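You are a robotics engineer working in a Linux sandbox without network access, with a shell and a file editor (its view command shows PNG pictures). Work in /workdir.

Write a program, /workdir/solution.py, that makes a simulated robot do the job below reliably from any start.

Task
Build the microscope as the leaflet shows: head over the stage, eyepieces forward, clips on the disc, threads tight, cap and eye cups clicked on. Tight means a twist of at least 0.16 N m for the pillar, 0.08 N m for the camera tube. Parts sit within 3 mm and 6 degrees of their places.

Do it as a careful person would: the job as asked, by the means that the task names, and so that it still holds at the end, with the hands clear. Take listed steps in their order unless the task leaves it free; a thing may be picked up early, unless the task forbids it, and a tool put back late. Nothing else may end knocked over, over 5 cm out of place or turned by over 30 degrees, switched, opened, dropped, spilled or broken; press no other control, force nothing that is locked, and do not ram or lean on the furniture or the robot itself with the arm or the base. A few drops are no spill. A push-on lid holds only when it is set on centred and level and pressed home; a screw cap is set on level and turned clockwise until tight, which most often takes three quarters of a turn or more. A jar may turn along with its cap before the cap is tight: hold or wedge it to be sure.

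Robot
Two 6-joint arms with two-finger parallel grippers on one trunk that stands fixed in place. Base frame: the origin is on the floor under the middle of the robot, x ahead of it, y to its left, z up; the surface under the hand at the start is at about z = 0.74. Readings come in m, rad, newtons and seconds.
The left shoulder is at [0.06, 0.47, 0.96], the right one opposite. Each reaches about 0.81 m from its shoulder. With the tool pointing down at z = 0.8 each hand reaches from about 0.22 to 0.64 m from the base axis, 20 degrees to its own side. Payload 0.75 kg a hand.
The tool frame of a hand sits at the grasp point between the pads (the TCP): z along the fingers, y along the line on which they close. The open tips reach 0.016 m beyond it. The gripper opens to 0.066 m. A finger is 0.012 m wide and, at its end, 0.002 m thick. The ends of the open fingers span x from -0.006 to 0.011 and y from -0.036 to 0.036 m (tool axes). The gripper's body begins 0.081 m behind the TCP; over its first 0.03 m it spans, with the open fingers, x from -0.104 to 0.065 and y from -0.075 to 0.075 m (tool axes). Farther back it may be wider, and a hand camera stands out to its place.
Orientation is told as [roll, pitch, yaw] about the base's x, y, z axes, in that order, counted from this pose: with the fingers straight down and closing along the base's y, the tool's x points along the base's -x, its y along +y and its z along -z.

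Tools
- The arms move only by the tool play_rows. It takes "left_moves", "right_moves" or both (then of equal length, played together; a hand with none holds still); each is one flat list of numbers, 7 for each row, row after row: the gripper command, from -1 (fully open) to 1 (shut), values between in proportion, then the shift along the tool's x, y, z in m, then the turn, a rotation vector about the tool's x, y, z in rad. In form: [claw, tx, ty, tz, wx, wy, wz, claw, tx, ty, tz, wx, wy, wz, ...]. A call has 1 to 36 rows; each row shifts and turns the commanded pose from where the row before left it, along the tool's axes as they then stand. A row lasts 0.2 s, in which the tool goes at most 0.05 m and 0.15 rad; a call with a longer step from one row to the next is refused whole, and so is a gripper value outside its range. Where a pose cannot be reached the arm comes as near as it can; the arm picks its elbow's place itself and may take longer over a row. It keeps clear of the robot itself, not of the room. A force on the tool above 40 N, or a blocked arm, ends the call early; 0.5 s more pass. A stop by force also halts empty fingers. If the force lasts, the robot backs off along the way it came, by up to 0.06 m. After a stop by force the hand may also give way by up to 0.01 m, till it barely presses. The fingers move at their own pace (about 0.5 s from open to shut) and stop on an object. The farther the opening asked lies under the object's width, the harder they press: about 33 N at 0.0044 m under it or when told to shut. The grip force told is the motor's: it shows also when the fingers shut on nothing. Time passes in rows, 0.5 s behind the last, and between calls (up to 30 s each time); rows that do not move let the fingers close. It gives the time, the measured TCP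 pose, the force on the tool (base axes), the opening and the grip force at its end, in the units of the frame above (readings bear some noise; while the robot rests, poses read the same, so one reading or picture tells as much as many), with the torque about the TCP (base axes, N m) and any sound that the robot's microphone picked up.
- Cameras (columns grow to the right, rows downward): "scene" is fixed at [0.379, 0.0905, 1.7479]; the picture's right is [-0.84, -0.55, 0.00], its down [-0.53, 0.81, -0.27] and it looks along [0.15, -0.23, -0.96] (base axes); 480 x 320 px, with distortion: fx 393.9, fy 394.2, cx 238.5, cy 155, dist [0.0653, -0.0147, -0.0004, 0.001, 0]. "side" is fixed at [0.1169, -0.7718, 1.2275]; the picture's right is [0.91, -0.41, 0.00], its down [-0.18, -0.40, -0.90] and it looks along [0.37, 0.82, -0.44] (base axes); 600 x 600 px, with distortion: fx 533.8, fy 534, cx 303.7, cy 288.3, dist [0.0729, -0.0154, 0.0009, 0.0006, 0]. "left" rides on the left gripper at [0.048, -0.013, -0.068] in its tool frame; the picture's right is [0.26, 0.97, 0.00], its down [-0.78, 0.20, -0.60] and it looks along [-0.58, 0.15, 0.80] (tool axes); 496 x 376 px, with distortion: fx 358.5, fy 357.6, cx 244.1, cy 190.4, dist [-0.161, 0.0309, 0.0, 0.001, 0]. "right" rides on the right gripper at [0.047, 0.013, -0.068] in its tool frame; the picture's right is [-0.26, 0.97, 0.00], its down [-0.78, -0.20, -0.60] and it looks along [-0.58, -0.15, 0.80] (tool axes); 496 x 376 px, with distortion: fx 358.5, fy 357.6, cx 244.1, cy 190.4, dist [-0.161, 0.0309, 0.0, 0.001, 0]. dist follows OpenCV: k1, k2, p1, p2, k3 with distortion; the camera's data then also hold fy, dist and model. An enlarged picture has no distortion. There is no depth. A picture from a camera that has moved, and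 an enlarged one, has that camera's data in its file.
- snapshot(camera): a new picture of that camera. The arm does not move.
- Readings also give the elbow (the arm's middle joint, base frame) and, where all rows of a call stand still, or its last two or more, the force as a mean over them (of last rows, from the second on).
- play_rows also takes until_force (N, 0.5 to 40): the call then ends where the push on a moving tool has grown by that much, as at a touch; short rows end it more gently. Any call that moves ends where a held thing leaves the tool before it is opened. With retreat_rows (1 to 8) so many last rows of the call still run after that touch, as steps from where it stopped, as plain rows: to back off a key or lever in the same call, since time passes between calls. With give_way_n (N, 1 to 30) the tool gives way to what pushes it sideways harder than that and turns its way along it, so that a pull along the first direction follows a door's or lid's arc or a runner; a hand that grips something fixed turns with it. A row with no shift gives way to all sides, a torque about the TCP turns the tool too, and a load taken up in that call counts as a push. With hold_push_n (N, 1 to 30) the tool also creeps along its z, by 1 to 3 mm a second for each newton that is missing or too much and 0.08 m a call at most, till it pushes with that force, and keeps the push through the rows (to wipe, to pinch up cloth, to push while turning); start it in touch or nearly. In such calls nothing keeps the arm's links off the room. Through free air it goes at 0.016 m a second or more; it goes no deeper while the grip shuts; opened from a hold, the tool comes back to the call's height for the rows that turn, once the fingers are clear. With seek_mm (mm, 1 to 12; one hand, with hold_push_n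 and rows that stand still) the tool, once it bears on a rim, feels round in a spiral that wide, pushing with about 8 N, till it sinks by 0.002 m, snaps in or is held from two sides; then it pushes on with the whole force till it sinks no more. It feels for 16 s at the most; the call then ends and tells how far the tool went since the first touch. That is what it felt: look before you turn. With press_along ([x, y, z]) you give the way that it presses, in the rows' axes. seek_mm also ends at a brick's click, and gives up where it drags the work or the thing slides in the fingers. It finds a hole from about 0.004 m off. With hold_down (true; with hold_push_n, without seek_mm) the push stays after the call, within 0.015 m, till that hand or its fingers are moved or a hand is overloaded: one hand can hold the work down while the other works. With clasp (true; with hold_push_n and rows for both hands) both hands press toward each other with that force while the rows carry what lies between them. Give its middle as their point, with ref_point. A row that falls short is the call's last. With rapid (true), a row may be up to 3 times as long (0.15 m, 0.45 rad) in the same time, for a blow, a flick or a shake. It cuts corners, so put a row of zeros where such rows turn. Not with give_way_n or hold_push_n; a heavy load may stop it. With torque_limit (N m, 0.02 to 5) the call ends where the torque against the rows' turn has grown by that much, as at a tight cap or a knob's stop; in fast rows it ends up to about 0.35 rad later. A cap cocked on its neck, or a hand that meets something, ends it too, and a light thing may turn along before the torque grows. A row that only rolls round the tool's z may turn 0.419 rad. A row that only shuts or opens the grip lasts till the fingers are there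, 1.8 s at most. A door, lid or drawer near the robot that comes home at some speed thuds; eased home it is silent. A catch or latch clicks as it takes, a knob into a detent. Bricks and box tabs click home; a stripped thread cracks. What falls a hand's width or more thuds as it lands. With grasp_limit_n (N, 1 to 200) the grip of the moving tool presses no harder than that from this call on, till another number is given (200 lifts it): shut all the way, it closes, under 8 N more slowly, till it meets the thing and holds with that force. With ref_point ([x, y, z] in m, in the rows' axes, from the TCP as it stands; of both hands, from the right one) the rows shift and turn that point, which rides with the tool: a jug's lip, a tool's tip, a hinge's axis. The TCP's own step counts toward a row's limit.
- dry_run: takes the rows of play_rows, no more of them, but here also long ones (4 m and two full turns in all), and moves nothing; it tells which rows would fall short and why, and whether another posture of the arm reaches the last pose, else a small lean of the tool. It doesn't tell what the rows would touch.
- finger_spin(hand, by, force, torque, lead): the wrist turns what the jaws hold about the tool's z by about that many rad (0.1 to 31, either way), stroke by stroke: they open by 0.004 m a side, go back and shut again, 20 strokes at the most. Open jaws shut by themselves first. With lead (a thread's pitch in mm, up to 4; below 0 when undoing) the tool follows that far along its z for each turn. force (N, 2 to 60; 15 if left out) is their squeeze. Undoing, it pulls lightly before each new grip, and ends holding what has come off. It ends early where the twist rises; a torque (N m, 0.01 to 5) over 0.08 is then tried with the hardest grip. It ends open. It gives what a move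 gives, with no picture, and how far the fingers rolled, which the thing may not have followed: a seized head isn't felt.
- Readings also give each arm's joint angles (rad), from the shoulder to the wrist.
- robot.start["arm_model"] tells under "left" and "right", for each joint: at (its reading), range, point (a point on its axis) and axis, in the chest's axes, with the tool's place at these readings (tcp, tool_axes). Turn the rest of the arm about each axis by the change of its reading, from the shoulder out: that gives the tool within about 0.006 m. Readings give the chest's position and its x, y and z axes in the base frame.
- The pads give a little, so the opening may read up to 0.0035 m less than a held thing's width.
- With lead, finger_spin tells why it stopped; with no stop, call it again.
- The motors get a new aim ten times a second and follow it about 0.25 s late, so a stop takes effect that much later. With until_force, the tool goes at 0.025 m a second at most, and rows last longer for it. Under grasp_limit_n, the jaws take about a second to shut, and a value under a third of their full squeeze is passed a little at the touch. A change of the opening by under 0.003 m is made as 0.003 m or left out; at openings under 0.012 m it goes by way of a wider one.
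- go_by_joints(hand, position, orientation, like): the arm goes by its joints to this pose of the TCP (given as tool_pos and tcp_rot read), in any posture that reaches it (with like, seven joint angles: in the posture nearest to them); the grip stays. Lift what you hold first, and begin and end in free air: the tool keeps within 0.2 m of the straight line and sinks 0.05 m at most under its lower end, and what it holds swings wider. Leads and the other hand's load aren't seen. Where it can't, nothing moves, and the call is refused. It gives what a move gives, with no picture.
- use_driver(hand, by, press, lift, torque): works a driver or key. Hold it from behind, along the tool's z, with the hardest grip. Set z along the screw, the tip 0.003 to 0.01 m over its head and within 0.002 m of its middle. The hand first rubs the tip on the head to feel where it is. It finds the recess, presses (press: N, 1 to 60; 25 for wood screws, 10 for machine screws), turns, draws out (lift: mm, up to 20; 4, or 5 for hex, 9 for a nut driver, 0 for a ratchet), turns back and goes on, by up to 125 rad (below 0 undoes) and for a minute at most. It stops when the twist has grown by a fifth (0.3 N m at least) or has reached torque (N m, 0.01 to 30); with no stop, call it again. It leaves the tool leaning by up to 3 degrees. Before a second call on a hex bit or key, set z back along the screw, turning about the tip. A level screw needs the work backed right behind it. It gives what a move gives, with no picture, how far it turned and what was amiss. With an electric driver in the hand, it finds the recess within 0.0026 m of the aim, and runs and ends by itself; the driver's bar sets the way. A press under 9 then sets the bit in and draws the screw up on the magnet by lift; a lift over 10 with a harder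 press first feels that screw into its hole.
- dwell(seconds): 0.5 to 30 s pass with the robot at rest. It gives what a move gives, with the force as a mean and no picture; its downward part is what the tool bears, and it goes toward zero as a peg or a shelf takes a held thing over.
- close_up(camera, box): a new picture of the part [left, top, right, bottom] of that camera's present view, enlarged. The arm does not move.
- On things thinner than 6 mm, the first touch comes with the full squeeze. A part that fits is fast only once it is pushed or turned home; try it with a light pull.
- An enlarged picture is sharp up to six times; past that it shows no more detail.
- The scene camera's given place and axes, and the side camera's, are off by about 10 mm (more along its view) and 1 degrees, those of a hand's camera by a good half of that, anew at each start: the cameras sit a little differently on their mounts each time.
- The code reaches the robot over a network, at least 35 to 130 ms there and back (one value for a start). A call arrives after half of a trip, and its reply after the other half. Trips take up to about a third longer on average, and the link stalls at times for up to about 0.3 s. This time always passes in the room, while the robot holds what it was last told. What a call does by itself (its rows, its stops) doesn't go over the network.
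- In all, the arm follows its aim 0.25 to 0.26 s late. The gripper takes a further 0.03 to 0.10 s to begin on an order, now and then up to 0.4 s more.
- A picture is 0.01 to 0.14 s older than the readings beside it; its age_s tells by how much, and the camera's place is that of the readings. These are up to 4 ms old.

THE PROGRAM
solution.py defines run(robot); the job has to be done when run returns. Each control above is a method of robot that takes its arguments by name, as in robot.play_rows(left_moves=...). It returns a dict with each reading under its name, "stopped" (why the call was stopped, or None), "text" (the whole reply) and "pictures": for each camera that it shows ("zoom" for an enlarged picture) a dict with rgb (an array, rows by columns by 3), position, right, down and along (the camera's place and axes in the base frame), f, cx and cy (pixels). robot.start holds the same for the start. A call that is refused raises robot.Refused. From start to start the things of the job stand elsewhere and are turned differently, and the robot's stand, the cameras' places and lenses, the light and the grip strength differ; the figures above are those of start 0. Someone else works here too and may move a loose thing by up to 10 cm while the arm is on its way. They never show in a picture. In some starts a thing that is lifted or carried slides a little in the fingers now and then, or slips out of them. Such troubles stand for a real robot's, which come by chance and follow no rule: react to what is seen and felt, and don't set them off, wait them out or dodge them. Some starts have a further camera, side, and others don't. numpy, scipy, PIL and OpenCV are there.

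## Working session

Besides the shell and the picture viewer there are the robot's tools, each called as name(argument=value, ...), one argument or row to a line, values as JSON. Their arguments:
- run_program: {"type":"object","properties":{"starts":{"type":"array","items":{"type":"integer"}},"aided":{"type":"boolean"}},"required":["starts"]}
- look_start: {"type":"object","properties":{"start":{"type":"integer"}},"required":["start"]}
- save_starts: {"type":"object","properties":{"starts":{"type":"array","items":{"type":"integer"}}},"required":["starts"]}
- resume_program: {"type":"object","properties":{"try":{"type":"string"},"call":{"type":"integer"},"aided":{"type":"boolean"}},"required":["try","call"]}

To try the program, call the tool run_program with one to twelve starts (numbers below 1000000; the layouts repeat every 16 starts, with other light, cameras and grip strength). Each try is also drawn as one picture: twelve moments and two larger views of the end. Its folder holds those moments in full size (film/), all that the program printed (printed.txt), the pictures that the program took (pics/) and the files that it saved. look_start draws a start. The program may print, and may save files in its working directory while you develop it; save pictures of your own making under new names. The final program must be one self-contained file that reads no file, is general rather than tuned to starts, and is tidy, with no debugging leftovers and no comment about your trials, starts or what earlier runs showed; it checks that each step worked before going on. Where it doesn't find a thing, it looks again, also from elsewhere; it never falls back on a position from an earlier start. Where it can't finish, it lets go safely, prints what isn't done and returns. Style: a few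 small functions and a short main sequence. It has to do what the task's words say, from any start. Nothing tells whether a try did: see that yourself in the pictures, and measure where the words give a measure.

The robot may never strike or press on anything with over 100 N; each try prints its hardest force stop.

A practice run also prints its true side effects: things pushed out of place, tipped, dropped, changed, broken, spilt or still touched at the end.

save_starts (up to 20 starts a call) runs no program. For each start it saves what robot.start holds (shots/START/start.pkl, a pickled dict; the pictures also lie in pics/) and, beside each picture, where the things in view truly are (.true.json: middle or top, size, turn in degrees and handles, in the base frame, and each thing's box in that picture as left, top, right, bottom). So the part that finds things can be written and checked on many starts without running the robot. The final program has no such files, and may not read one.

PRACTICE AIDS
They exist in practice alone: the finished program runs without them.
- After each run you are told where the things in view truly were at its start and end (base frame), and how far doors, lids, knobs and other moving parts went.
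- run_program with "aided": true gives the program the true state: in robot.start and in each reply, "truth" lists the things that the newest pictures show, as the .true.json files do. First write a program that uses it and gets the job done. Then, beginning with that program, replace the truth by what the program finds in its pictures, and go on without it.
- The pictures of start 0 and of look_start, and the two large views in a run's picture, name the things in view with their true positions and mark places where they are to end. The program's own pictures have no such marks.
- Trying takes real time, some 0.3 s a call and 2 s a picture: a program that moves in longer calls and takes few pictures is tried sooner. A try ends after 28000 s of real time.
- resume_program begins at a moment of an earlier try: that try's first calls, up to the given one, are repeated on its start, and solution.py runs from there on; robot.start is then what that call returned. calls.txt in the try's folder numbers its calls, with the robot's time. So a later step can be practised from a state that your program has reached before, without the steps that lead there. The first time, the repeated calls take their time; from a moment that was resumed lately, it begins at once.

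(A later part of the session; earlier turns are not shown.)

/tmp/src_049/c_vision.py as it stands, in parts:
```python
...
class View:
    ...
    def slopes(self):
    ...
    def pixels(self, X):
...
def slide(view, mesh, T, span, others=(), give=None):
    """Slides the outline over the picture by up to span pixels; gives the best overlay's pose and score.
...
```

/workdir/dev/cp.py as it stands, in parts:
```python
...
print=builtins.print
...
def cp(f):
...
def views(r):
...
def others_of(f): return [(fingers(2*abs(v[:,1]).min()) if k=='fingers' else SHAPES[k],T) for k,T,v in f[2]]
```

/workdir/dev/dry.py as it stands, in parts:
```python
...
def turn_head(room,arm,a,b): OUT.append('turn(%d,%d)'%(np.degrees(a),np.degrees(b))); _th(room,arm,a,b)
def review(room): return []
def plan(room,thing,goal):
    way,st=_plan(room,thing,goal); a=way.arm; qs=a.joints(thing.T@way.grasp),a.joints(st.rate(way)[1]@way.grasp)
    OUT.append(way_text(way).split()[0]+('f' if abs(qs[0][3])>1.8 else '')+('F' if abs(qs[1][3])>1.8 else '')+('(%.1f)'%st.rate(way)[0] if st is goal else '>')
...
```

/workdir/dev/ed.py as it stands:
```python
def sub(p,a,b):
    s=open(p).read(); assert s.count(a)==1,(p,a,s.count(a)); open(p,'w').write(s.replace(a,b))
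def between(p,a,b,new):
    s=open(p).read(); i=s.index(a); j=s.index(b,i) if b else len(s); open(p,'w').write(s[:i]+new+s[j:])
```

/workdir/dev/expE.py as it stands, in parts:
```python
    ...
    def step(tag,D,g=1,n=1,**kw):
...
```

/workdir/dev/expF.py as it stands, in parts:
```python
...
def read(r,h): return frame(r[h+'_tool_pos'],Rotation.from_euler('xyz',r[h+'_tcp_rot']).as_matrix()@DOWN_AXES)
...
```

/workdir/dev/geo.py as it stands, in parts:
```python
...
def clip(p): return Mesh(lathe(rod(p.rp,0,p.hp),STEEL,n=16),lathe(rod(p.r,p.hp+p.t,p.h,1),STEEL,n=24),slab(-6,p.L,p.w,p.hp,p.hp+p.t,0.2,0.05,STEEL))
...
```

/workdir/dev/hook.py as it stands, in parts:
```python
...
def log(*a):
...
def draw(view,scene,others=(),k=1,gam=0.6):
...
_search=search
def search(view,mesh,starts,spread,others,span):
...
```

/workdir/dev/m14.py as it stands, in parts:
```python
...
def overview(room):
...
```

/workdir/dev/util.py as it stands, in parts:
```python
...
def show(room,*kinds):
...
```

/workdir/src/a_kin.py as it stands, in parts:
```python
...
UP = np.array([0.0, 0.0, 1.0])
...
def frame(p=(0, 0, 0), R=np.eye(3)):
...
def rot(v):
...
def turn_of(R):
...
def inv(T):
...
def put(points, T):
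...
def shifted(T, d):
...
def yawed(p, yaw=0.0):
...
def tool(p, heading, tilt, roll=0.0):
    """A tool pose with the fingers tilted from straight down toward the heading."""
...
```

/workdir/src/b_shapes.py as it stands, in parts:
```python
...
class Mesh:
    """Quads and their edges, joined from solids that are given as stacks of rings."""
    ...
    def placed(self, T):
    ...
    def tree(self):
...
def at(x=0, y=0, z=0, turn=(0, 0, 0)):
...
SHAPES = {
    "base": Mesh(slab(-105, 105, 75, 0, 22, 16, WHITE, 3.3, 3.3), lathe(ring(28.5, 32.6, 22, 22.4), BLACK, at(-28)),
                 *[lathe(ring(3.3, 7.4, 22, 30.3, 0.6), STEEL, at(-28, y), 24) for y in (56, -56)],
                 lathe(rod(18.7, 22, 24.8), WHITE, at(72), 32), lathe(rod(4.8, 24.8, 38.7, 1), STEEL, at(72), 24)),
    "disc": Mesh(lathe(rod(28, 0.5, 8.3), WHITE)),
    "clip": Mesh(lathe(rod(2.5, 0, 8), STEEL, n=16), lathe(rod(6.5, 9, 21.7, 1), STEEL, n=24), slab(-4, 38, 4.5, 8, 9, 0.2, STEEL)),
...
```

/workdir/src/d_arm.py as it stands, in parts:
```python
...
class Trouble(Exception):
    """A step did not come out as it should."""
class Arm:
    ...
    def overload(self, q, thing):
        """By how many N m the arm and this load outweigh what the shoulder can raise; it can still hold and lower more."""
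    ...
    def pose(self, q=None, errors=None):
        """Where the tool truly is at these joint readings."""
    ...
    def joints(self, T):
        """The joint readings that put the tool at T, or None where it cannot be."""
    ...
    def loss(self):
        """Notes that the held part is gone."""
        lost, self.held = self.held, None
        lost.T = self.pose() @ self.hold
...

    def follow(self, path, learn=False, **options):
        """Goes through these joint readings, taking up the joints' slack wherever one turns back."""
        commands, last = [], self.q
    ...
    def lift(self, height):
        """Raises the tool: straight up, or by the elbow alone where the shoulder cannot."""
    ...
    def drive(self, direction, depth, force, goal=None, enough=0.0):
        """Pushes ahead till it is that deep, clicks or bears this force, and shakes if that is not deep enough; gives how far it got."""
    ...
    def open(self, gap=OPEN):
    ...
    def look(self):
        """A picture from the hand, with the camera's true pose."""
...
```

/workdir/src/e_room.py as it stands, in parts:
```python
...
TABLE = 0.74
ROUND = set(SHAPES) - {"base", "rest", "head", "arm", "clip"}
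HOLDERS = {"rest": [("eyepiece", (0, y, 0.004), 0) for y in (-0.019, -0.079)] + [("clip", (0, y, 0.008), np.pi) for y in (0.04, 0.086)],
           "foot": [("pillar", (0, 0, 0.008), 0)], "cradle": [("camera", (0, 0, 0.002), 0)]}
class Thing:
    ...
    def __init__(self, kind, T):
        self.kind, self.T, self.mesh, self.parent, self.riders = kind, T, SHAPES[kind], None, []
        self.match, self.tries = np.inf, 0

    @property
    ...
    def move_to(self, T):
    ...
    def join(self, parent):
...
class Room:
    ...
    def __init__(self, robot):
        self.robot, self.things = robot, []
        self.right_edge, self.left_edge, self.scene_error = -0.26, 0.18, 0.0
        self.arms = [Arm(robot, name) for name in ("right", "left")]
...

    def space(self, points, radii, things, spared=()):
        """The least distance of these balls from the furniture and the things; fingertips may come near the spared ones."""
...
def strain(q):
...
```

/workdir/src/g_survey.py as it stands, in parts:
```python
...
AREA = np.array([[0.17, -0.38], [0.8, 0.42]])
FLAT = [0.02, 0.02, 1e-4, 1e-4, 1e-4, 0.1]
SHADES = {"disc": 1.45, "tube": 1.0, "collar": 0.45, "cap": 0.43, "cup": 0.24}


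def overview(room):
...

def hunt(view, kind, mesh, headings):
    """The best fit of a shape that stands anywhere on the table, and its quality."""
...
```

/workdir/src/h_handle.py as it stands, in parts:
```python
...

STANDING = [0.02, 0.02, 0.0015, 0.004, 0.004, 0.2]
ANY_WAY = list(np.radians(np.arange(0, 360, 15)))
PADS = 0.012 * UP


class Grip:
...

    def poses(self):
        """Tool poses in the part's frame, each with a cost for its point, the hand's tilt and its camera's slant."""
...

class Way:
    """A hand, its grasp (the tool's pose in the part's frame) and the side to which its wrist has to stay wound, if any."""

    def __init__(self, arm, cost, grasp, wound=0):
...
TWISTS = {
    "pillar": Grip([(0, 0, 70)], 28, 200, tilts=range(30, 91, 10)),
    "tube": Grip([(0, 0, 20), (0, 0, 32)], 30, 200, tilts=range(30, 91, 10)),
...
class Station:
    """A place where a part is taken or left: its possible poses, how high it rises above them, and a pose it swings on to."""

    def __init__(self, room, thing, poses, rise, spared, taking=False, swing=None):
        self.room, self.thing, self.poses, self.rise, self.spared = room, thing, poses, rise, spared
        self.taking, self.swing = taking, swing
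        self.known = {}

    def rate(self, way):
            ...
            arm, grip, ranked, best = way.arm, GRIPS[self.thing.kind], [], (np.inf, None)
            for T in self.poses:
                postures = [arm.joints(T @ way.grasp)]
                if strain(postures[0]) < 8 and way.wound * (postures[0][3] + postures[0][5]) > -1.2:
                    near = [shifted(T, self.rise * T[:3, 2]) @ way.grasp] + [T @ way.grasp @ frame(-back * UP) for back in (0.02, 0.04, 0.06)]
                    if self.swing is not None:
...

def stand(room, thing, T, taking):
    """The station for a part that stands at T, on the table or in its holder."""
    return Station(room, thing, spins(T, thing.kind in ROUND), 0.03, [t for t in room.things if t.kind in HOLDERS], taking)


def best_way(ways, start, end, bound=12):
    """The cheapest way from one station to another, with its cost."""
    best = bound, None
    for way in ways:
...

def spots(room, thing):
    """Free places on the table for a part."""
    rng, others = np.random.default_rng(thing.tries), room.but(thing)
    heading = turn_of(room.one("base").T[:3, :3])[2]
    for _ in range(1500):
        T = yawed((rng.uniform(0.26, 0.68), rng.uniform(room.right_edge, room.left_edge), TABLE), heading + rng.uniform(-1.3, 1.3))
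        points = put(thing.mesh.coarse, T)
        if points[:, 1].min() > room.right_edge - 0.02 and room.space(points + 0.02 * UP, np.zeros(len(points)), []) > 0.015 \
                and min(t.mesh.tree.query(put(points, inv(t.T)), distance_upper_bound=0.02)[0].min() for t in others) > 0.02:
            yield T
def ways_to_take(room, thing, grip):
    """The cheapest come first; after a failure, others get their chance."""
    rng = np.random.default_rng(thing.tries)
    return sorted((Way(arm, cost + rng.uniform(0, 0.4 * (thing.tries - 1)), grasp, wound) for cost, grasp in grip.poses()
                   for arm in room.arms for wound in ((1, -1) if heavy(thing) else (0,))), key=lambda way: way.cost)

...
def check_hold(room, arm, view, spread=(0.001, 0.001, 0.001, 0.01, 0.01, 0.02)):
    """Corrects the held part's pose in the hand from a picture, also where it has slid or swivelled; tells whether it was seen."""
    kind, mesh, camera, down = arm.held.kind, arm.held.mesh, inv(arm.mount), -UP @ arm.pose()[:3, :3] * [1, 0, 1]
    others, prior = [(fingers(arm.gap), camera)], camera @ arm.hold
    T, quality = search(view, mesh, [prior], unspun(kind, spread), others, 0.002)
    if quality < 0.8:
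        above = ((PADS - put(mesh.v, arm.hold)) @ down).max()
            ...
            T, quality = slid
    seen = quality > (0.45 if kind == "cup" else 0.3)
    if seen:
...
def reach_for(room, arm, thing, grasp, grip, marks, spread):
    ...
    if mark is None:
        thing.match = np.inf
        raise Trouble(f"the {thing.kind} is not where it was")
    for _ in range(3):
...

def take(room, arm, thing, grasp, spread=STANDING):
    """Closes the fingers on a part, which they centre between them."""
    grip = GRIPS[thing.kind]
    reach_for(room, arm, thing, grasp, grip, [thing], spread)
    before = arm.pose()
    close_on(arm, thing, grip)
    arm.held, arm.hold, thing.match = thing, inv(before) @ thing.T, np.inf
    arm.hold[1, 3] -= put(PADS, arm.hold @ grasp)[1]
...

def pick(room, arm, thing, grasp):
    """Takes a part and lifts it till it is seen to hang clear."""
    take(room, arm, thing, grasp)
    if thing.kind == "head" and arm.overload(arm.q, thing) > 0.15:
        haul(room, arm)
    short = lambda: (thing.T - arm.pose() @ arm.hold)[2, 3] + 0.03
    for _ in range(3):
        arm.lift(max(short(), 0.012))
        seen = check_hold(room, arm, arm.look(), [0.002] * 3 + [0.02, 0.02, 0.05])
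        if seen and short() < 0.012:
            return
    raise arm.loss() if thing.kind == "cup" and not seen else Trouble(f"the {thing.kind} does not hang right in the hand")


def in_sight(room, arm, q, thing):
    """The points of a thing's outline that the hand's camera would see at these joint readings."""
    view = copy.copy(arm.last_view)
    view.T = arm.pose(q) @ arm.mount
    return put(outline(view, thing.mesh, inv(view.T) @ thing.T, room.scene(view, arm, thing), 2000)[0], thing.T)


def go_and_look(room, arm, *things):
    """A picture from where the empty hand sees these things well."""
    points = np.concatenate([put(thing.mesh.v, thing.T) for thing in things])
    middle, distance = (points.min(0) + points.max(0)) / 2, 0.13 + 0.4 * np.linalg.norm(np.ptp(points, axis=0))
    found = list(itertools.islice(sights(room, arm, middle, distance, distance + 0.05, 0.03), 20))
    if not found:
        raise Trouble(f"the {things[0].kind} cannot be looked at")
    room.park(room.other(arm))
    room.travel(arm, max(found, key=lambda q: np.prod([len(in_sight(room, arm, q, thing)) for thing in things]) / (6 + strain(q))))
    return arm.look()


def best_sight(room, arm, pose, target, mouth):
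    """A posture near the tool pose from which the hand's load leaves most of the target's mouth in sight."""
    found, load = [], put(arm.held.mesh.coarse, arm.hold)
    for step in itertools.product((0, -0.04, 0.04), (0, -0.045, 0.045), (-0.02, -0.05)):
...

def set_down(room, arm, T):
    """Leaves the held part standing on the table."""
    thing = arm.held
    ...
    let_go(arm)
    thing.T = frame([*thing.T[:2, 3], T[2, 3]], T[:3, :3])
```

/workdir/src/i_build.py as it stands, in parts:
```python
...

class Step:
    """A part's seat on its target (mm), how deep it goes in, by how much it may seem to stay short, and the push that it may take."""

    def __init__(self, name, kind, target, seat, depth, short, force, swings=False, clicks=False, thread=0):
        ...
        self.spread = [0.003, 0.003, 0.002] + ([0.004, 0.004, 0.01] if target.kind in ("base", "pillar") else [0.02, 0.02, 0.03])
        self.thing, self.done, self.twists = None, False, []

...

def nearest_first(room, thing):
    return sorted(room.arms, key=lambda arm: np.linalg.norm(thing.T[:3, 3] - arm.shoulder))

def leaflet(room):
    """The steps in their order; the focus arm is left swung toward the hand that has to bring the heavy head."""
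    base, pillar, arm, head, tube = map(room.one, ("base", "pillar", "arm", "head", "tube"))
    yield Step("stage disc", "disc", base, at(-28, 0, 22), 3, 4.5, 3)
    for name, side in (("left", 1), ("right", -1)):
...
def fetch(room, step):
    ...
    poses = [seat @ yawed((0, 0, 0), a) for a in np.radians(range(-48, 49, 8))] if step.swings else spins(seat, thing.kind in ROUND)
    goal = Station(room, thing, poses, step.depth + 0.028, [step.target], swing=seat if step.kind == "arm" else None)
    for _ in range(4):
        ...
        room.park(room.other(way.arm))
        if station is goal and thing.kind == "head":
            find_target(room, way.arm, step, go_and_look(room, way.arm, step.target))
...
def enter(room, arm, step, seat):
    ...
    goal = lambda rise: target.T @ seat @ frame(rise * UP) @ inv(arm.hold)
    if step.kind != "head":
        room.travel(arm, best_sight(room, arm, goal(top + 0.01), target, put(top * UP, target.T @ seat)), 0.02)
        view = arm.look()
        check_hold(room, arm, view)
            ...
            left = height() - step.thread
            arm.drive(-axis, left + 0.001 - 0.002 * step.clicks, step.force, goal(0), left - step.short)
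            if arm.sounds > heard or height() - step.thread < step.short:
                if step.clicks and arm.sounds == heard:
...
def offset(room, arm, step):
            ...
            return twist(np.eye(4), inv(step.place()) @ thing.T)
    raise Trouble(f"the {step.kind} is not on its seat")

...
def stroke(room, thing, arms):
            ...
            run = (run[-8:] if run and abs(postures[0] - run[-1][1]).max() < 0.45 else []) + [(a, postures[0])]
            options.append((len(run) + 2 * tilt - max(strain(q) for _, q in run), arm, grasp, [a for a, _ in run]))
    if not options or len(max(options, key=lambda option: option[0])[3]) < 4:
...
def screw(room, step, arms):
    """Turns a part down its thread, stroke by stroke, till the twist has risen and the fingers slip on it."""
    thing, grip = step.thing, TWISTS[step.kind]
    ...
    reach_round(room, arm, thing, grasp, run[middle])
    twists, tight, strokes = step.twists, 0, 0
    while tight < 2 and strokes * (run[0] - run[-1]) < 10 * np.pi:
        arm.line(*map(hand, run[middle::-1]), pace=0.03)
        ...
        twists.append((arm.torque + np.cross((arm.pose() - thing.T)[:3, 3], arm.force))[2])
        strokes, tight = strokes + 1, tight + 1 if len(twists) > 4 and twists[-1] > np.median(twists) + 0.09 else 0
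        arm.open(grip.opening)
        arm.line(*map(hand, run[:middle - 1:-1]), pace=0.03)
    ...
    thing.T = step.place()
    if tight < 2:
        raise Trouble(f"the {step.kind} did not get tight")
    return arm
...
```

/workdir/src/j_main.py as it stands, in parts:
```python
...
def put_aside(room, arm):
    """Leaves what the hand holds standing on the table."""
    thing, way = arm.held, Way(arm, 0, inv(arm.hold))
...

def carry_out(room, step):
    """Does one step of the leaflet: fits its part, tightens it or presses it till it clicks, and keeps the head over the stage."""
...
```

```bash
cd /workdir; cat > /tmp/t.py <<'P'
exec(open('/workdir/dev/cp.py').read())
ims=[]
for r,ids,ref in (('051_start32',(45,46,47),45),('051_start33',(46,47,48),46)):
    V=views(r); T0=V[ref].saved['pillar'][0]
    for i in ids:
        f=V[i].saved['pillar']; O=others_of(f); o=[]
        for dz in (0.004,0,-.004,-.008,-.012,-.016,-.02,-.03):
            T,q=_search(V[i],SHAPES['pillar'],[T0@frame(dz*UP)],[.002]*3+[.02,.02,1e-4],O,.002); o.append('%.0f q%.2f'%(1e3*(inv(T0)@T)[2,3],q))
            if dz==0: ims.append(draw(V[i],[(SHAPES['pillar'],T)],O))
        print(r[-2:],i,' | '.join(o))
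cv2.imwrite('pics/m.png',np.vstack([np.hstack(ims[:3]),np.hstack(ims[3:])]))
P
python /tmp/t.py
```

```text
32 45 4 q0.53 | -0 q0.58 | -2 q0.48 | -7 q0.43 | -12 q0.42 | -16 q0.41 | -20 q0.36 | -30 q0.18
32 46 3 q0.71 | -1 q0.83 | -4 q0.63 | -8 q0.61 | -12 q0.62 | -16 q0.70 | -21 q0.60 | -30 q0.29
32 47 3 q0.61 | -1 q0.73 | -4 q0.67 | -6 q0.63 | -11 q0.51 | -16 q0.47 | -19 q0.46 | -29 q0.27
33 46 4 q0.76 | 0 q0.85 | -2 q0.84 | -8 q0.66 | -13 q0.57 | -16 q0.48 | -20 q0.37 | -30 q0.23
33 47 4 q0.69 | 0 q0.78 | -2 q0.75 | -9 q0.54 | -12 q0.52 | -16 q0.43 | -20 q0.32 | -30 q0.22
33 48 4 q0.23 | 0 q0.27 | -4 q0.26 | -8 q0.22 | -12 q0.24 | -15 q0.22 | -20 q0.08 | -29 q0.12
```

View /workdir/pics/m.png

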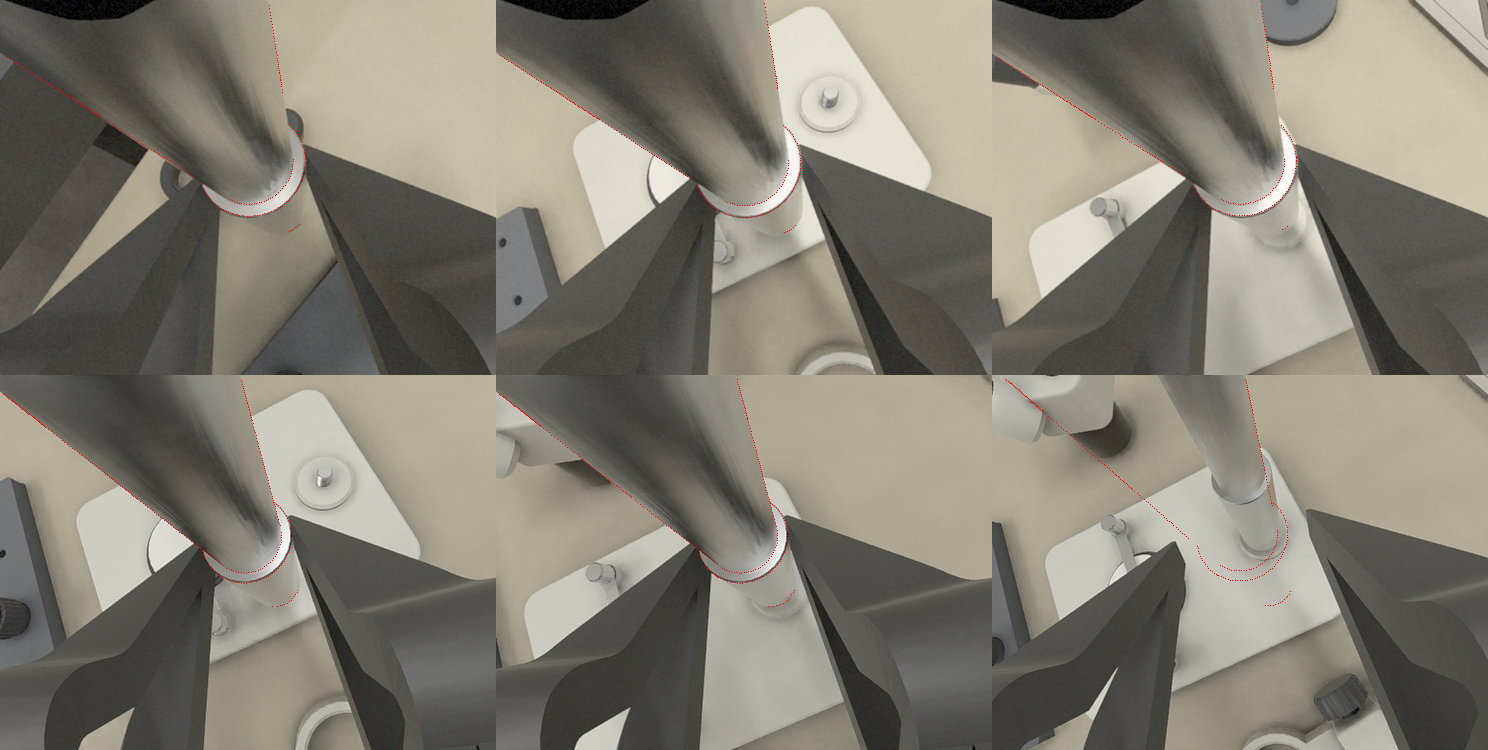

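```bash
cd /workdir; cat > /tmp/e2.py <<'P'
exec(open('/workdir/dev/ed.py').read())
A,B,C,D,E,F,G,H,I,J=['/workdir/src/%s.py'%n for n in 'a_kin b_shapes c_vision d_arm e_room f_calib g_survey h_handle i_build j_main'.split()]
# ---- things
sub(E,'''        self.match, self.tries = np.inf, 0
''','''        self.match, self.lost, self.tries = 0.0, False, 0

    @property
    def upright(self):
        return self.T[2, 2] > 0.995
''')
sub(E,'''self.right_edge, self.left_edge, self.scene_error = -0.26, 0.18, 0.0''','''self.right_edge, self.left_edge, self.scene_error, self.settled = -0.26, 0.18, 0.0, None''')
sub(E,'''    def space(self, points''','''    def nearest_first(self, thing):
        return sorted(self.arms, key=lambda arm: np.linalg.norm(thing.T[:3, 3] - arm.shoulder))

    def space(self, points''')
between(I,'def nearest_first(room, thing):','def leaflet(room)','')
s=open(I).read().replace('nearest_first(room, ','room.nearest_first('); open(I,'w').write(s)
between(D,'        lost, self.held = self.held, None','\n    def follow','''        part, self.held = self.held, None
        part.T, part.lost = frame([*(self.pose() @ self.hold)[:2, 3], TABLE]), True
        return Trouble(f"the {part.kind} slipped out of the fingers")
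''')
# ---- survey
between(G,'def hunt(view, kind, mesh, headings):',None,'''def hunt(view, mesh, starts, spread, count, others=()):
    """The best fits, with their qualities, of a shape that is slid level from these poses."""
    peaks = [slide(view, mesh, inv(view.T) @ T, 42, others, np.array([1, 1, 0])) for T in starts]
    return [search(view, mesh, [T], spread, others, 0.006) for T, _ in sorted(peaks, key=lambda peak: -peak[1])[:count]]


def tiles(view, mesh):
    """The places on the table near which the plan view has edges left."""
    edges = np.argwhere(np.linalg.norm(view.slopes, axis=2) > 0.55)[:, ::-1]
    grid = np.array(list(itertools.product(np.arange(0.23, 0.78, 0.08), np.arange(-0.31, 0.34, 0.08), [TABLE])))
    return [p for p, uv in zip(grid, view.pixels(put(grid, inv(view.T)))) if (abs(edges - uv).max(1) < 42 + 400 * mesh.radius).sum() > 30]


def find(view, thing, least):
    """Searches the table for an upright thing with what it holds; tells whether it was found with this quality."""
    mesh = Mesh(*thing.mesh.solids, *(solid for rider in thing.riders if not rider.fitted for solid in rider.mesh.placed(inv(thing.T) @ rider.T)))
    unlike = lambda T: thing.kind in SHADES and abs(np.log(shade(view, mesh, T) / SHADES[thing.kind]))
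    for headings in [[0]] if thing.kind in ROUND else [range(-30, 31, 5), range(0, 360, 5)]:
        starts = [yawed(p, np.radians(a)) for p in tiles(view, mesh) for a in headings]
        T, quality = max(hunt(view, mesh, starts, unspun(thing.kind, FLAT), 12), key=lambda found: found[1] - 0.4 * unlike(found[0]), default=(0, 0))
        if quality > least:
            thing.move_to(view.T @ T)
            return True
    return False


def keep_news(room, view, sought):
    """Leaves in the plan view only the edges that may be the sought things': new ones, or those of no known thing."""
    if room.settled is not None:
        change = cv2.blur(np.linalg.norm(view.slopes - room.settled, axis=2), (3, 3))
        view.slopes *= cv2.dilate((change > 0.3).astype(np.uint8), np.ones((5, 5)))[..., None]
        return
    for thing in room.things:
        if thing not in sought and thing.parent not in sought:
            blank(view, thing)


def review(room):
    """Looks over the table and searches it for each loose thing that is not seen as it was last; marks those that stay lost."""
    view = overview(room)
    edges, match = view.slopes.copy(), lambda thing: locate(room, None, thing, view, FLAT if thing.upright else CLOSE)
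    seen = {thing: match(thing) for thing in room.things if thing.parent is None and not thing.lost}
    sought = [thing for thing in seen if seen[thing] < max(0.3, thing.match - 0.1)]
    keep_news(room, view, sought + [thing for thing in room.things if thing.lost])
    for thing in sought:
        if find(view, thing, max(0.42, seen[thing] + 0.1, thing.match - 0.2)):
            seen[thing] = match(thing)
            for part in (thing, *thing.riders):
                blank(view, part)
        else:
            thing.lost = thing.kind in GRIPS or not thing.match
    for thing in seen:
        thing.match = seen[thing] if thing in sought or not thing.match else thing.match
    if not any(thing.lost for thing in room.things):
        room.settled = edges
    return view


def survey(room):
    """Lists the things and finds them; the size of the base in the picture tells the scene camera's true height."""
    for kind in ("base", "rest", "head", "arm", "foot", "cradle", "disc", "cap", "cup", "cup", "collar", "tube"):
        holder = Thing(kind, frame((-1, 0, TABLE)))
        room.things.append(holder)
        for part, place, heading in HOLDERS.get(kind, ()):
            room.things.append(Thing(part, holder.T @ yawed(place, heading)))
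            room.things[-1].join(holder)
    base, view = room.one("base"), overview(room)
    if find(view, base, 0.42) and locate(room, None, base, view, [0.02, 0.02, 0.05, 1e-4, 1e-4, 0.1]) > 0.6:
        room.scene_error = TABLE - base.T[2, 3]
    base.T = frame((-1, 0, TABLE))
    for _ in range(3):
        for thing in room.things:
            thing.lost = False
        review(room)
        missing = [thing.kind for thing in room.things if thing.lost]
        if not missing:
            room.left_edge = max(0.18, room.one("head").T[1, 3] + 0.055)
            room.right_edge = min(thing.T[1, 3] for thing in room.things)
            return
    raise Trouble("not found: " + ", ".join(missing))


# ---------------------------------------------------------------- finding a part that may have fallen

SLIGHT = [(0, 0), (15, 0), (-15, 0), (0, 15), (0, -15)]
LEANS = {"clip": [(0, 0), (0, 13), (90, 0), (-90, 0), (180, 0)], "head": SLIGHT, "arm": SLIGHT,
         "pillar": [(0, 0), (0, 80), (0, 90), (0, 100)], "disc": [(0, 0), (0, 15), (0, 30)], "collar": [(0, 0), (0, 15), (0, 30), (0, 90)]}


def resting(mesh, lean):
    """The pose in which a shape, leaning by these degrees about x and y, has its middle over the origin and rests on it."""
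    R = rot(np.radians([*lean, 0]))
    return frame([*-(R @ mesh.middle)[:2], -(mesh.v @ R[2]).min()], R)


def guesses(view, thing, places, spread, others=()):
    """Poses of a part that rests near one of these places, leaning any way; the best fitting come first."""
    found = []
    for lean in LEANS.get(thing.kind, [(0, a) for a in (0, 20, 40, 60, 78, 90, 102, 135, 180)]):
        rest = resting(thing.mesh, lean)
        count = 1 if thing.kind in ROUND and lean[1] % 180 == 0 else int(np.clip(900 * thing.mesh.radius, 24, 72))
        starts = [yawed(p, 2 * np.pi * k / count) for p in places for k in range(count)]
        found += [(quality, view.T @ T @ rest) for T, quality in hunt(view, Mesh(*thing.mesh.placed(rest)), starts, spread, 3, others)]
    return [T for _, T in sorted(found, key=lambda guess: -guess[0])]


def ground(room, thing):
    """The height of what a part may be lying on."""
    points = np.concatenate([put(other.mesh.tree.data, other.T) for other in room.but(thing)]) - put(thing.mesh.middle, thing.T) * [1, 1, 0]
    return points[(np.hypot(*points.T[:2]) < 0.012) & (points[:, 2] < TABLE + 0.06), 2].max(initial=TABLE)


def make_out(room, thing):
    """Looks at the place of a part from two sides; gives the pose that agrees best with both pictures, and how well."""
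    arm, lead, rated = room.nearest_first(thing)[0], thing.T, []
    views = [go_and_look(room, arm, thing) for _ in range(2)]
    places = [(*put(thing.mesh.middle, lead)[:2], z) for z in {TABLE, ground(room, thing)}]
    for thing.T in [lead, *guesses(views[0], thing, places, LOOSE, room.scene(views[0], arm, thing))[:12]]:
        qualities = [locate(room, arm, thing, view, spread, span) for spread, span in ((LOOSE, 0.006), (CLOSE, 0.002)) for view in views]
        rated.append((np.mean(qualities[2:]) + 0.02 * thing.upright, thing.T))
    return max(rated, key=lambda option: option[0])


def look_for(room, plan_view, thing):
    """Finds a lost part however it lies, by going to each place where the plan view shows something like it."""
    last, leads = thing.T, [thing.T] * (thing.parent is not None)
    for T in guesses(plan_view, thing, tiles(plan_view, thing.mesh), FLAT):
        if len(leads) < 3 and all(np.linalg.norm(put(thing.mesh.middle, T) - put(thing.mesh.middle, U)) > 0.03 for U in leads):
            leads.append(T)
    for thing.T in [*leads, last]:
        with contextlib.suppress(Trouble):
            quality, T = make_out(room, thing)
            if quality > 0.45:
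                if np.linalg.norm(T[:3, 3] - last[:3, 3]) > 0.005:
                    thing.join(None)
                thing.T, thing.lost, thing.match = tidied(thing, T), False, 0.0
                return
    thing.T, room.settled = last, None


def tidied(thing, T):
    """A pose that is nearly upright is made so; a round part is spun so that its y axis is level."""
    heading = np.arctan2(T[1, 0], T[0, 0])
    if T[2, 2] > 0.995:
        return yawed((*T[:2, 3], TABLE if T[2, 3] < TABLE + 0.002 else T[2, 3]), heading)
    return T @ yawed((0, 0, 0), np.arctan2(T[2, 1], T[2, 0])) if thing.kind in ROUND else T
''')
sub(G,'''FLAT = [0.02, 0.02, 1e-4, 1e-4, 1e-4, 0.1]
''','''FLAT = [0.02, 0.02, 1e-4, 1e-4, 1e-4, 0.1]
STANDING = [0.02, 0.02, 0.0015, 0.004, 0.004, 0.2]
LOOSE, CLOSE = [0.008] * 3 + [0.15] * 3, [0.001] * 3 + [0.02] * 3
''')
sub(H,'''STANDING = [0.02, 0.02, 0.0015, 0.004, 0.004, 0.2]
''','')
# ---- handling
between(H,'    def poses(self):','\n\nclass Way','''    def poses(self, fallen):
        """Tool poses in the part's frame, each with a cost for its point, the hand's tilt and its camera's slant."""
        tilts = np.r_[self.tilts, np.radians([75, 90, 120, 135] * fallen)]
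        for (rank, point), heading, tilt in itertools.product(enumerate(self.points), self.headings or [0], tilts):
            lean = min(tilt, np.pi - tilt)
            for roll, slant in ((0, lean + 0.63), (np.pi, abs(lean - 0.63)))[:1 + (tilt > 0)]:
                yield 0.3 * rank + 0.5 * (1 - np.cos(lean)) + (slant / 1.2) ** 4, tool(point, heading, tilt, roll) @ frame(-PADS)
''')
sub(H,'''its possible poses, how high it rises above them, and''','''its possible poses, its rise out of them, and''')
sub(H,'''            for T in self.poses:
                postures = [arm.joints(T @ way.grasp)]''','''            for T in self.poses:
                if self.on_table and abs((T @ way.grasp)[2, 1]) > 0.14 + 0.3 * heavy(self.thing) * (self.thing.kind not in ROUND):
                    continue
                postures = [arm.joints(T @ way.grasp)]''')
sub(H,'shifted(T, self.rise * T[:3, 2]) @ way.grasp]','shifted(T, self.rise) @ way.grasp]')
sub(H,'''spared, taking=False, swing=None):''','''spared, on_table=False, taking=False, swing=None):''')
sub(H,'''        self.taking, self.swing = taking, swing
''','''        self.on_table, self.taking, self.swing = on_table, taking, swing
''')
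between(H,'def stand(room, thing, T, taking):','\n\ndef best_way','''def stand(room, thing, T, taking):
    """The station for a part that rests at T: on the table, in its holder or on something else."""
    points = put(thing.mesh.coarse, T)
    bearing = lambda other: T is thing.T and other.mesh.tree.query(put(points, inv(other.T)))[0].min() < 0.003
    spared = [other for other in room.but(thing) if other.kind in HOLDERS or bearing(other)]
    return Station(room, thing, spins(T, thing.kind in ROUND), 0.03 * UP, spared, True, taking)
''')
between(H,'def spots(room, thing):','        points = put(thing.mesh.coarse, T)\n        if points[:, 1]','''def spots(room, thing):
    """Free places on the table for a part; a clip, and a part that has fallen over, may also be laid on its side."""
    rng, others = np.random.default_rng(thing.tries), room.but(thing)
    heading, lying = turn_of(room.one("base").T[:3, :3])[2], 1 if thing.kind == "clip" else 0.5 * (thing.T[2, 2] < 0.5 and not heavy(thing))
    for _ in range(1500):
        T = yawed((rng.uniform(0.26, 0.68), rng.uniform(room.right_edge, room.left_edge), TABLE), heading + rng.uniform(-1.3, 1.3))
        if rng.random() < lying:
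            T = T @ yawed((0, 0, 0), rng.uniform(-np.pi, np.pi)) @ resting(thing.mesh, (rng.choice([-90, 90]), 0))
''')
sub(H,'for cost, grasp in grip.poses()\n','for cost, grasp in grip.poses(fallen)\n')
sub(H,'''    rng = np.random.default_rng(thing.tries)
    return sorted((Way(''','''    rng, fallen = np.random.default_rng(thing.tries), not (thing.upright or heavy(thing))
    return sorted((Way(''')
sub(H,'''    kind, mesh, camera, down = arm.held.kind, arm.held.mesh, inv(arm.mount), -UP @ arm.pose()[:3, :3] * [1, 0, 1]
''','''    kind, mesh, camera, down = arm.held.kind, arm.held.mesh, inv(arm.mount), -UP @ arm.pose()[:3, :3] * [1, 0, 1]
    if kind == "cup" and arm.claw < 1:
        mesh = Mesh(*mesh.placed(frame(R=np.eye(3) - CUP_SQUASH * np.outer(arm.hold[1, :3], arm.hold[1, :3]))))
''')
sub(H,'(0.45 if kind == "cup" else 0.3)','(0.36 if kind == "cup" else 0.3)')
sub(H,'PADS = 0.012 * UP\n','PADS = 0.012 * UP\nCUP_SQUASH = 0.05\n')
sub(H,'''        thing.match = np.inf
        raise Trouble(f"the {thing.kind} is not where it was")''','''        thing.lost = not thing.fitted
        raise Trouble(f"the {thing.kind} is not where it was")''')
sub(H,'''def take(room, arm, thing, grasp, spread=STANDING):''','''def take(room, arm, thing, grasp, spread=None):''')
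sub(H,'''    reach_for(room, arm, thing, grasp, grip, [thing], spread)
''','''    reach_for(room, arm, thing, grasp, grip, [thing], spread or (STANDING if thing.upright else LOOSE))
''')
sub(H,'thing, inv(before) @ thing.T, np.inf','thing, inv(before) @ thing.T, 0.0')
between(H,'def pick(room, arm, thing, grasp):','\n\ndef in_sight','''def pick(room, arm, thing, grasp):
    """Takes a part and lifts it till it is seen to hang clear; one from the table is put back if it has slid far or does not show."""
    from_table = thing.parent is None
    take(room, arm, thing, grasp)
    if thing.kind == "head" and arm.overload(arm.q, thing) > 0.15:
        haul(room, arm)
    pinched, height = put(PADS, inv(arm.hold)), lambda: (arm.pose() @ arm.hold - thing.T)[2, 3]
    for _ in range(3):
        arm.lift(max(0.03 - height(), 0.012))
        seen = check_hold(room, arm, arm.look(), [0.002] * 3 + [0.02, 0.02, 0.05])
        if from_table and np.linalg.norm(put(pinched, arm.hold) - PADS) > 0.008:
            break
        if seen and height() > 0.018:
            return
    if from_table:
        arm.drive(-UP, height() + 0.004, 2)
        let_go(arm)
        thing.lost = True
    raise Trouble(f"the {thing.kind} does not hang right in the hand")
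''')
between(H,'def go_and_look(room, arm, *things):','\n\ndef best_sight','''def go_and_look(room, arm, *things):
    """A picture from where the empty hand sees these things well, and from another side than the last one."""
    points = np.concatenate([put(thing.mesh.v, thing.T) for thing in things])
    middle, distance = (points.min(0) + points.max(0)) / 2, 0.13 + 0.4 * np.linalg.norm(np.ptp(points, axis=0))
    found = list(itertools.islice(sights(room, arm, middle, distance, distance + 0.05, 0.03), 20))
    if not found:
        raise Trouble(f"the {things[0].kind} cannot be looked at")
    novelty = lambda q: min(0.8, np.linalg.norm((arm.pose(q) @ arm.mount - arm.last_view.T)[:3, 2])) + 0.4
    room.park(room.other(arm))
    room.travel(arm, max(found, key=lambda q: np.prod([len(in_sight(room, arm, q, thing)) for thing in things]) * novelty(q) / (6 + strain(q))))
    return arm.look()
''')
sub(H,'''    if not found:
        raise Trouble(f"the {target.kind} cannot be looked at")
    return max(found, key=lambda sight: sight[0])[1]''','''    worth, q = max(found, key=lambda sight: sight[0], default=(0, None))
    return q if worth > 5 else None''')
sub(H,'''"""A posture near the tool pose from which the hand's load leaves most of the target's mouth in sight."""''','''"""A posture near the tool pose from which the hand's load leaves most of the target's mouth in sight, if there is one."""''')
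sub(H,'''"""Leaves the held part standing on the table."""''','''"""Leaves the held part on the table."""''')
sub(H,'''    thing.T = frame([*thing.T[:2, 3], T[2, 3]], T[:3, :3])''','''    thing.T = frame([*thing.T[:2, 3], T[2, 3]], T[:3, :3])''')
sub(H,'''    "pillar": Grip([(0, 0, 70)], 28, 200, tilts=range(30, 91, 10)),''','''    "pillar": Grip([(0, 0, 70)], 28, 200, tilts=range(30, 91, 5)),''')
# ---- steps
sub(I,'self.thing, self.done, self.twists = None, False, []','self.thing, self.done, self.twists, self.turned = None, False, [], 0.0')
sub(I,'at(-28, 0, 22), 3, 4.5, 3)','at(-28, 0, 22), 1, 4.5, 0)')
sub(I,'''    goal = Station(room, thing, poses, step.depth + 0.028, [step.target],''','''    goal = Station(room, thing, poses, (step.depth + 0.028) * seat[:3, 2], [step.target],''')
sub(I,'''        if station is goal and thing.kind == "head":''','''        if station is goal and (heavy(thing) or thing.tries > 1):''')
sub(I,'''    if step.kind != "head":
        room.travel(arm, best_sight(room, arm, goal(top + 0.01), target, put(top * UP, target.T @ seat)), 0.02)
''','''    sight = None if step.kind == "head" else best_sight(room, arm, goal(top + 0.01), target, put(top * UP, target.T @ seat))
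    if sight is None and not heavy(step.thing) and step.thing.tries < 2:
        raise Trouble(f"the {target.kind} cannot be seen past the {step.kind}")
    if sight is not None:
        room.travel(arm, sight, 0.02)
''')
sub(I,'''            arm.drive(-axis, left + 0.001 - 0.002 * step.clicks, step.force, goal(0), left - step.short)
''','''            if step.force:
                arm.drive(-axis, left + 0.001 + step.thread - 0.002 * step.clicks, step.force, goal(0), left - step.short)
''')
sub(I,'len(run) + 2 * tilt - max(strain(q) for _, q in run)','len(run) + 2 * tilt - 0.5 * max(strain(q) for _, q in run)')
sub(I,'''"""Turns a part down its thread, stroke by stroke, till the twist has risen and the fingers slip on it."""''','''"""Turns a part down the whole of its thread, stroke by stroke, till the twist has risen and the fingers slip on it."""''')
sub(I,'''    twists, tight, strokes = step.twists, 0, 0
    while tight < 2 and strokes * (run[0] - run[-1]) < 10 * np.pi:''','''    twists, tight, most = step.twists, False, step.turned + 1.6 * THREAD_ANGLE
    while not tight and step.turned < most:''')
sub(I,'''        strokes, tight = strokes + 1, tight + 1 if len(twists) > 4 and twists[-1] > np.median(twists) + 0.09 else 0
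''','''        step.turned += run[0] - run[-1] - STROKE_SLACK
        tight = step.turned > THREAD_ANGLE and min(twists[-2:]) > np.percentile(twists, 30) + 0.09
''')
sub(I,'    if tight < 2:\n','    if not tight:\n')
sub(I,'''class Step:
''','''THREAD_ANGLE, STROKE_SLACK = 5.8 * np.pi, 0.12


class Step:
''')
sub(I,'''    raise Trouble(f"the {step.kind} is not on its seat")''','''    thing.lost = not thing.fitted
    raise Trouble(f"the {step.kind} is not on its seat")''')
sub(J,'''        review(room)
        step.thing.tries += 1
''','''        find_all(room, step.thing)
        step.thing.tries += 1
''')
sub(J,'''def carry_out(room, step):''','''def find_all(room, needed):
    """Makes sure where the loose things are."""
    plan_view = review(room)
    for thing in room.things:
        if thing.lost:
            look_for(room, plan_view, thing)
    if needed.lost:
        raise Trouble(f"the {needed.kind} was not found")


def carry_out(room, step):''')
sub(J,'''"""Leaves what the hand holds standing on the table."""''','''"""Leaves what the hand holds on the table."""''')
sub(J,'''    set_down(room, arm, T)
''','''    set_down(room, arm, T)
''')
P
python /tmp/e2.py; cat src/*.py > /tmp/s.py; python -m pyflakes /tmp/s.py 2>&1 | head; python -c "exec(open('/tmp/s.py').read())"; grep -n "match\b" src/*.py | grep -v g_survey
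```

```text
python3.13: No module named pyflakes
src/e_room.py:16:        self.match, self.lost, self.tries = 0.0, False, 0
src/h_handle.py:252:    arm.held, arm.hold, thing.match = thing, inv(before) @ thing.T, 0.0
```

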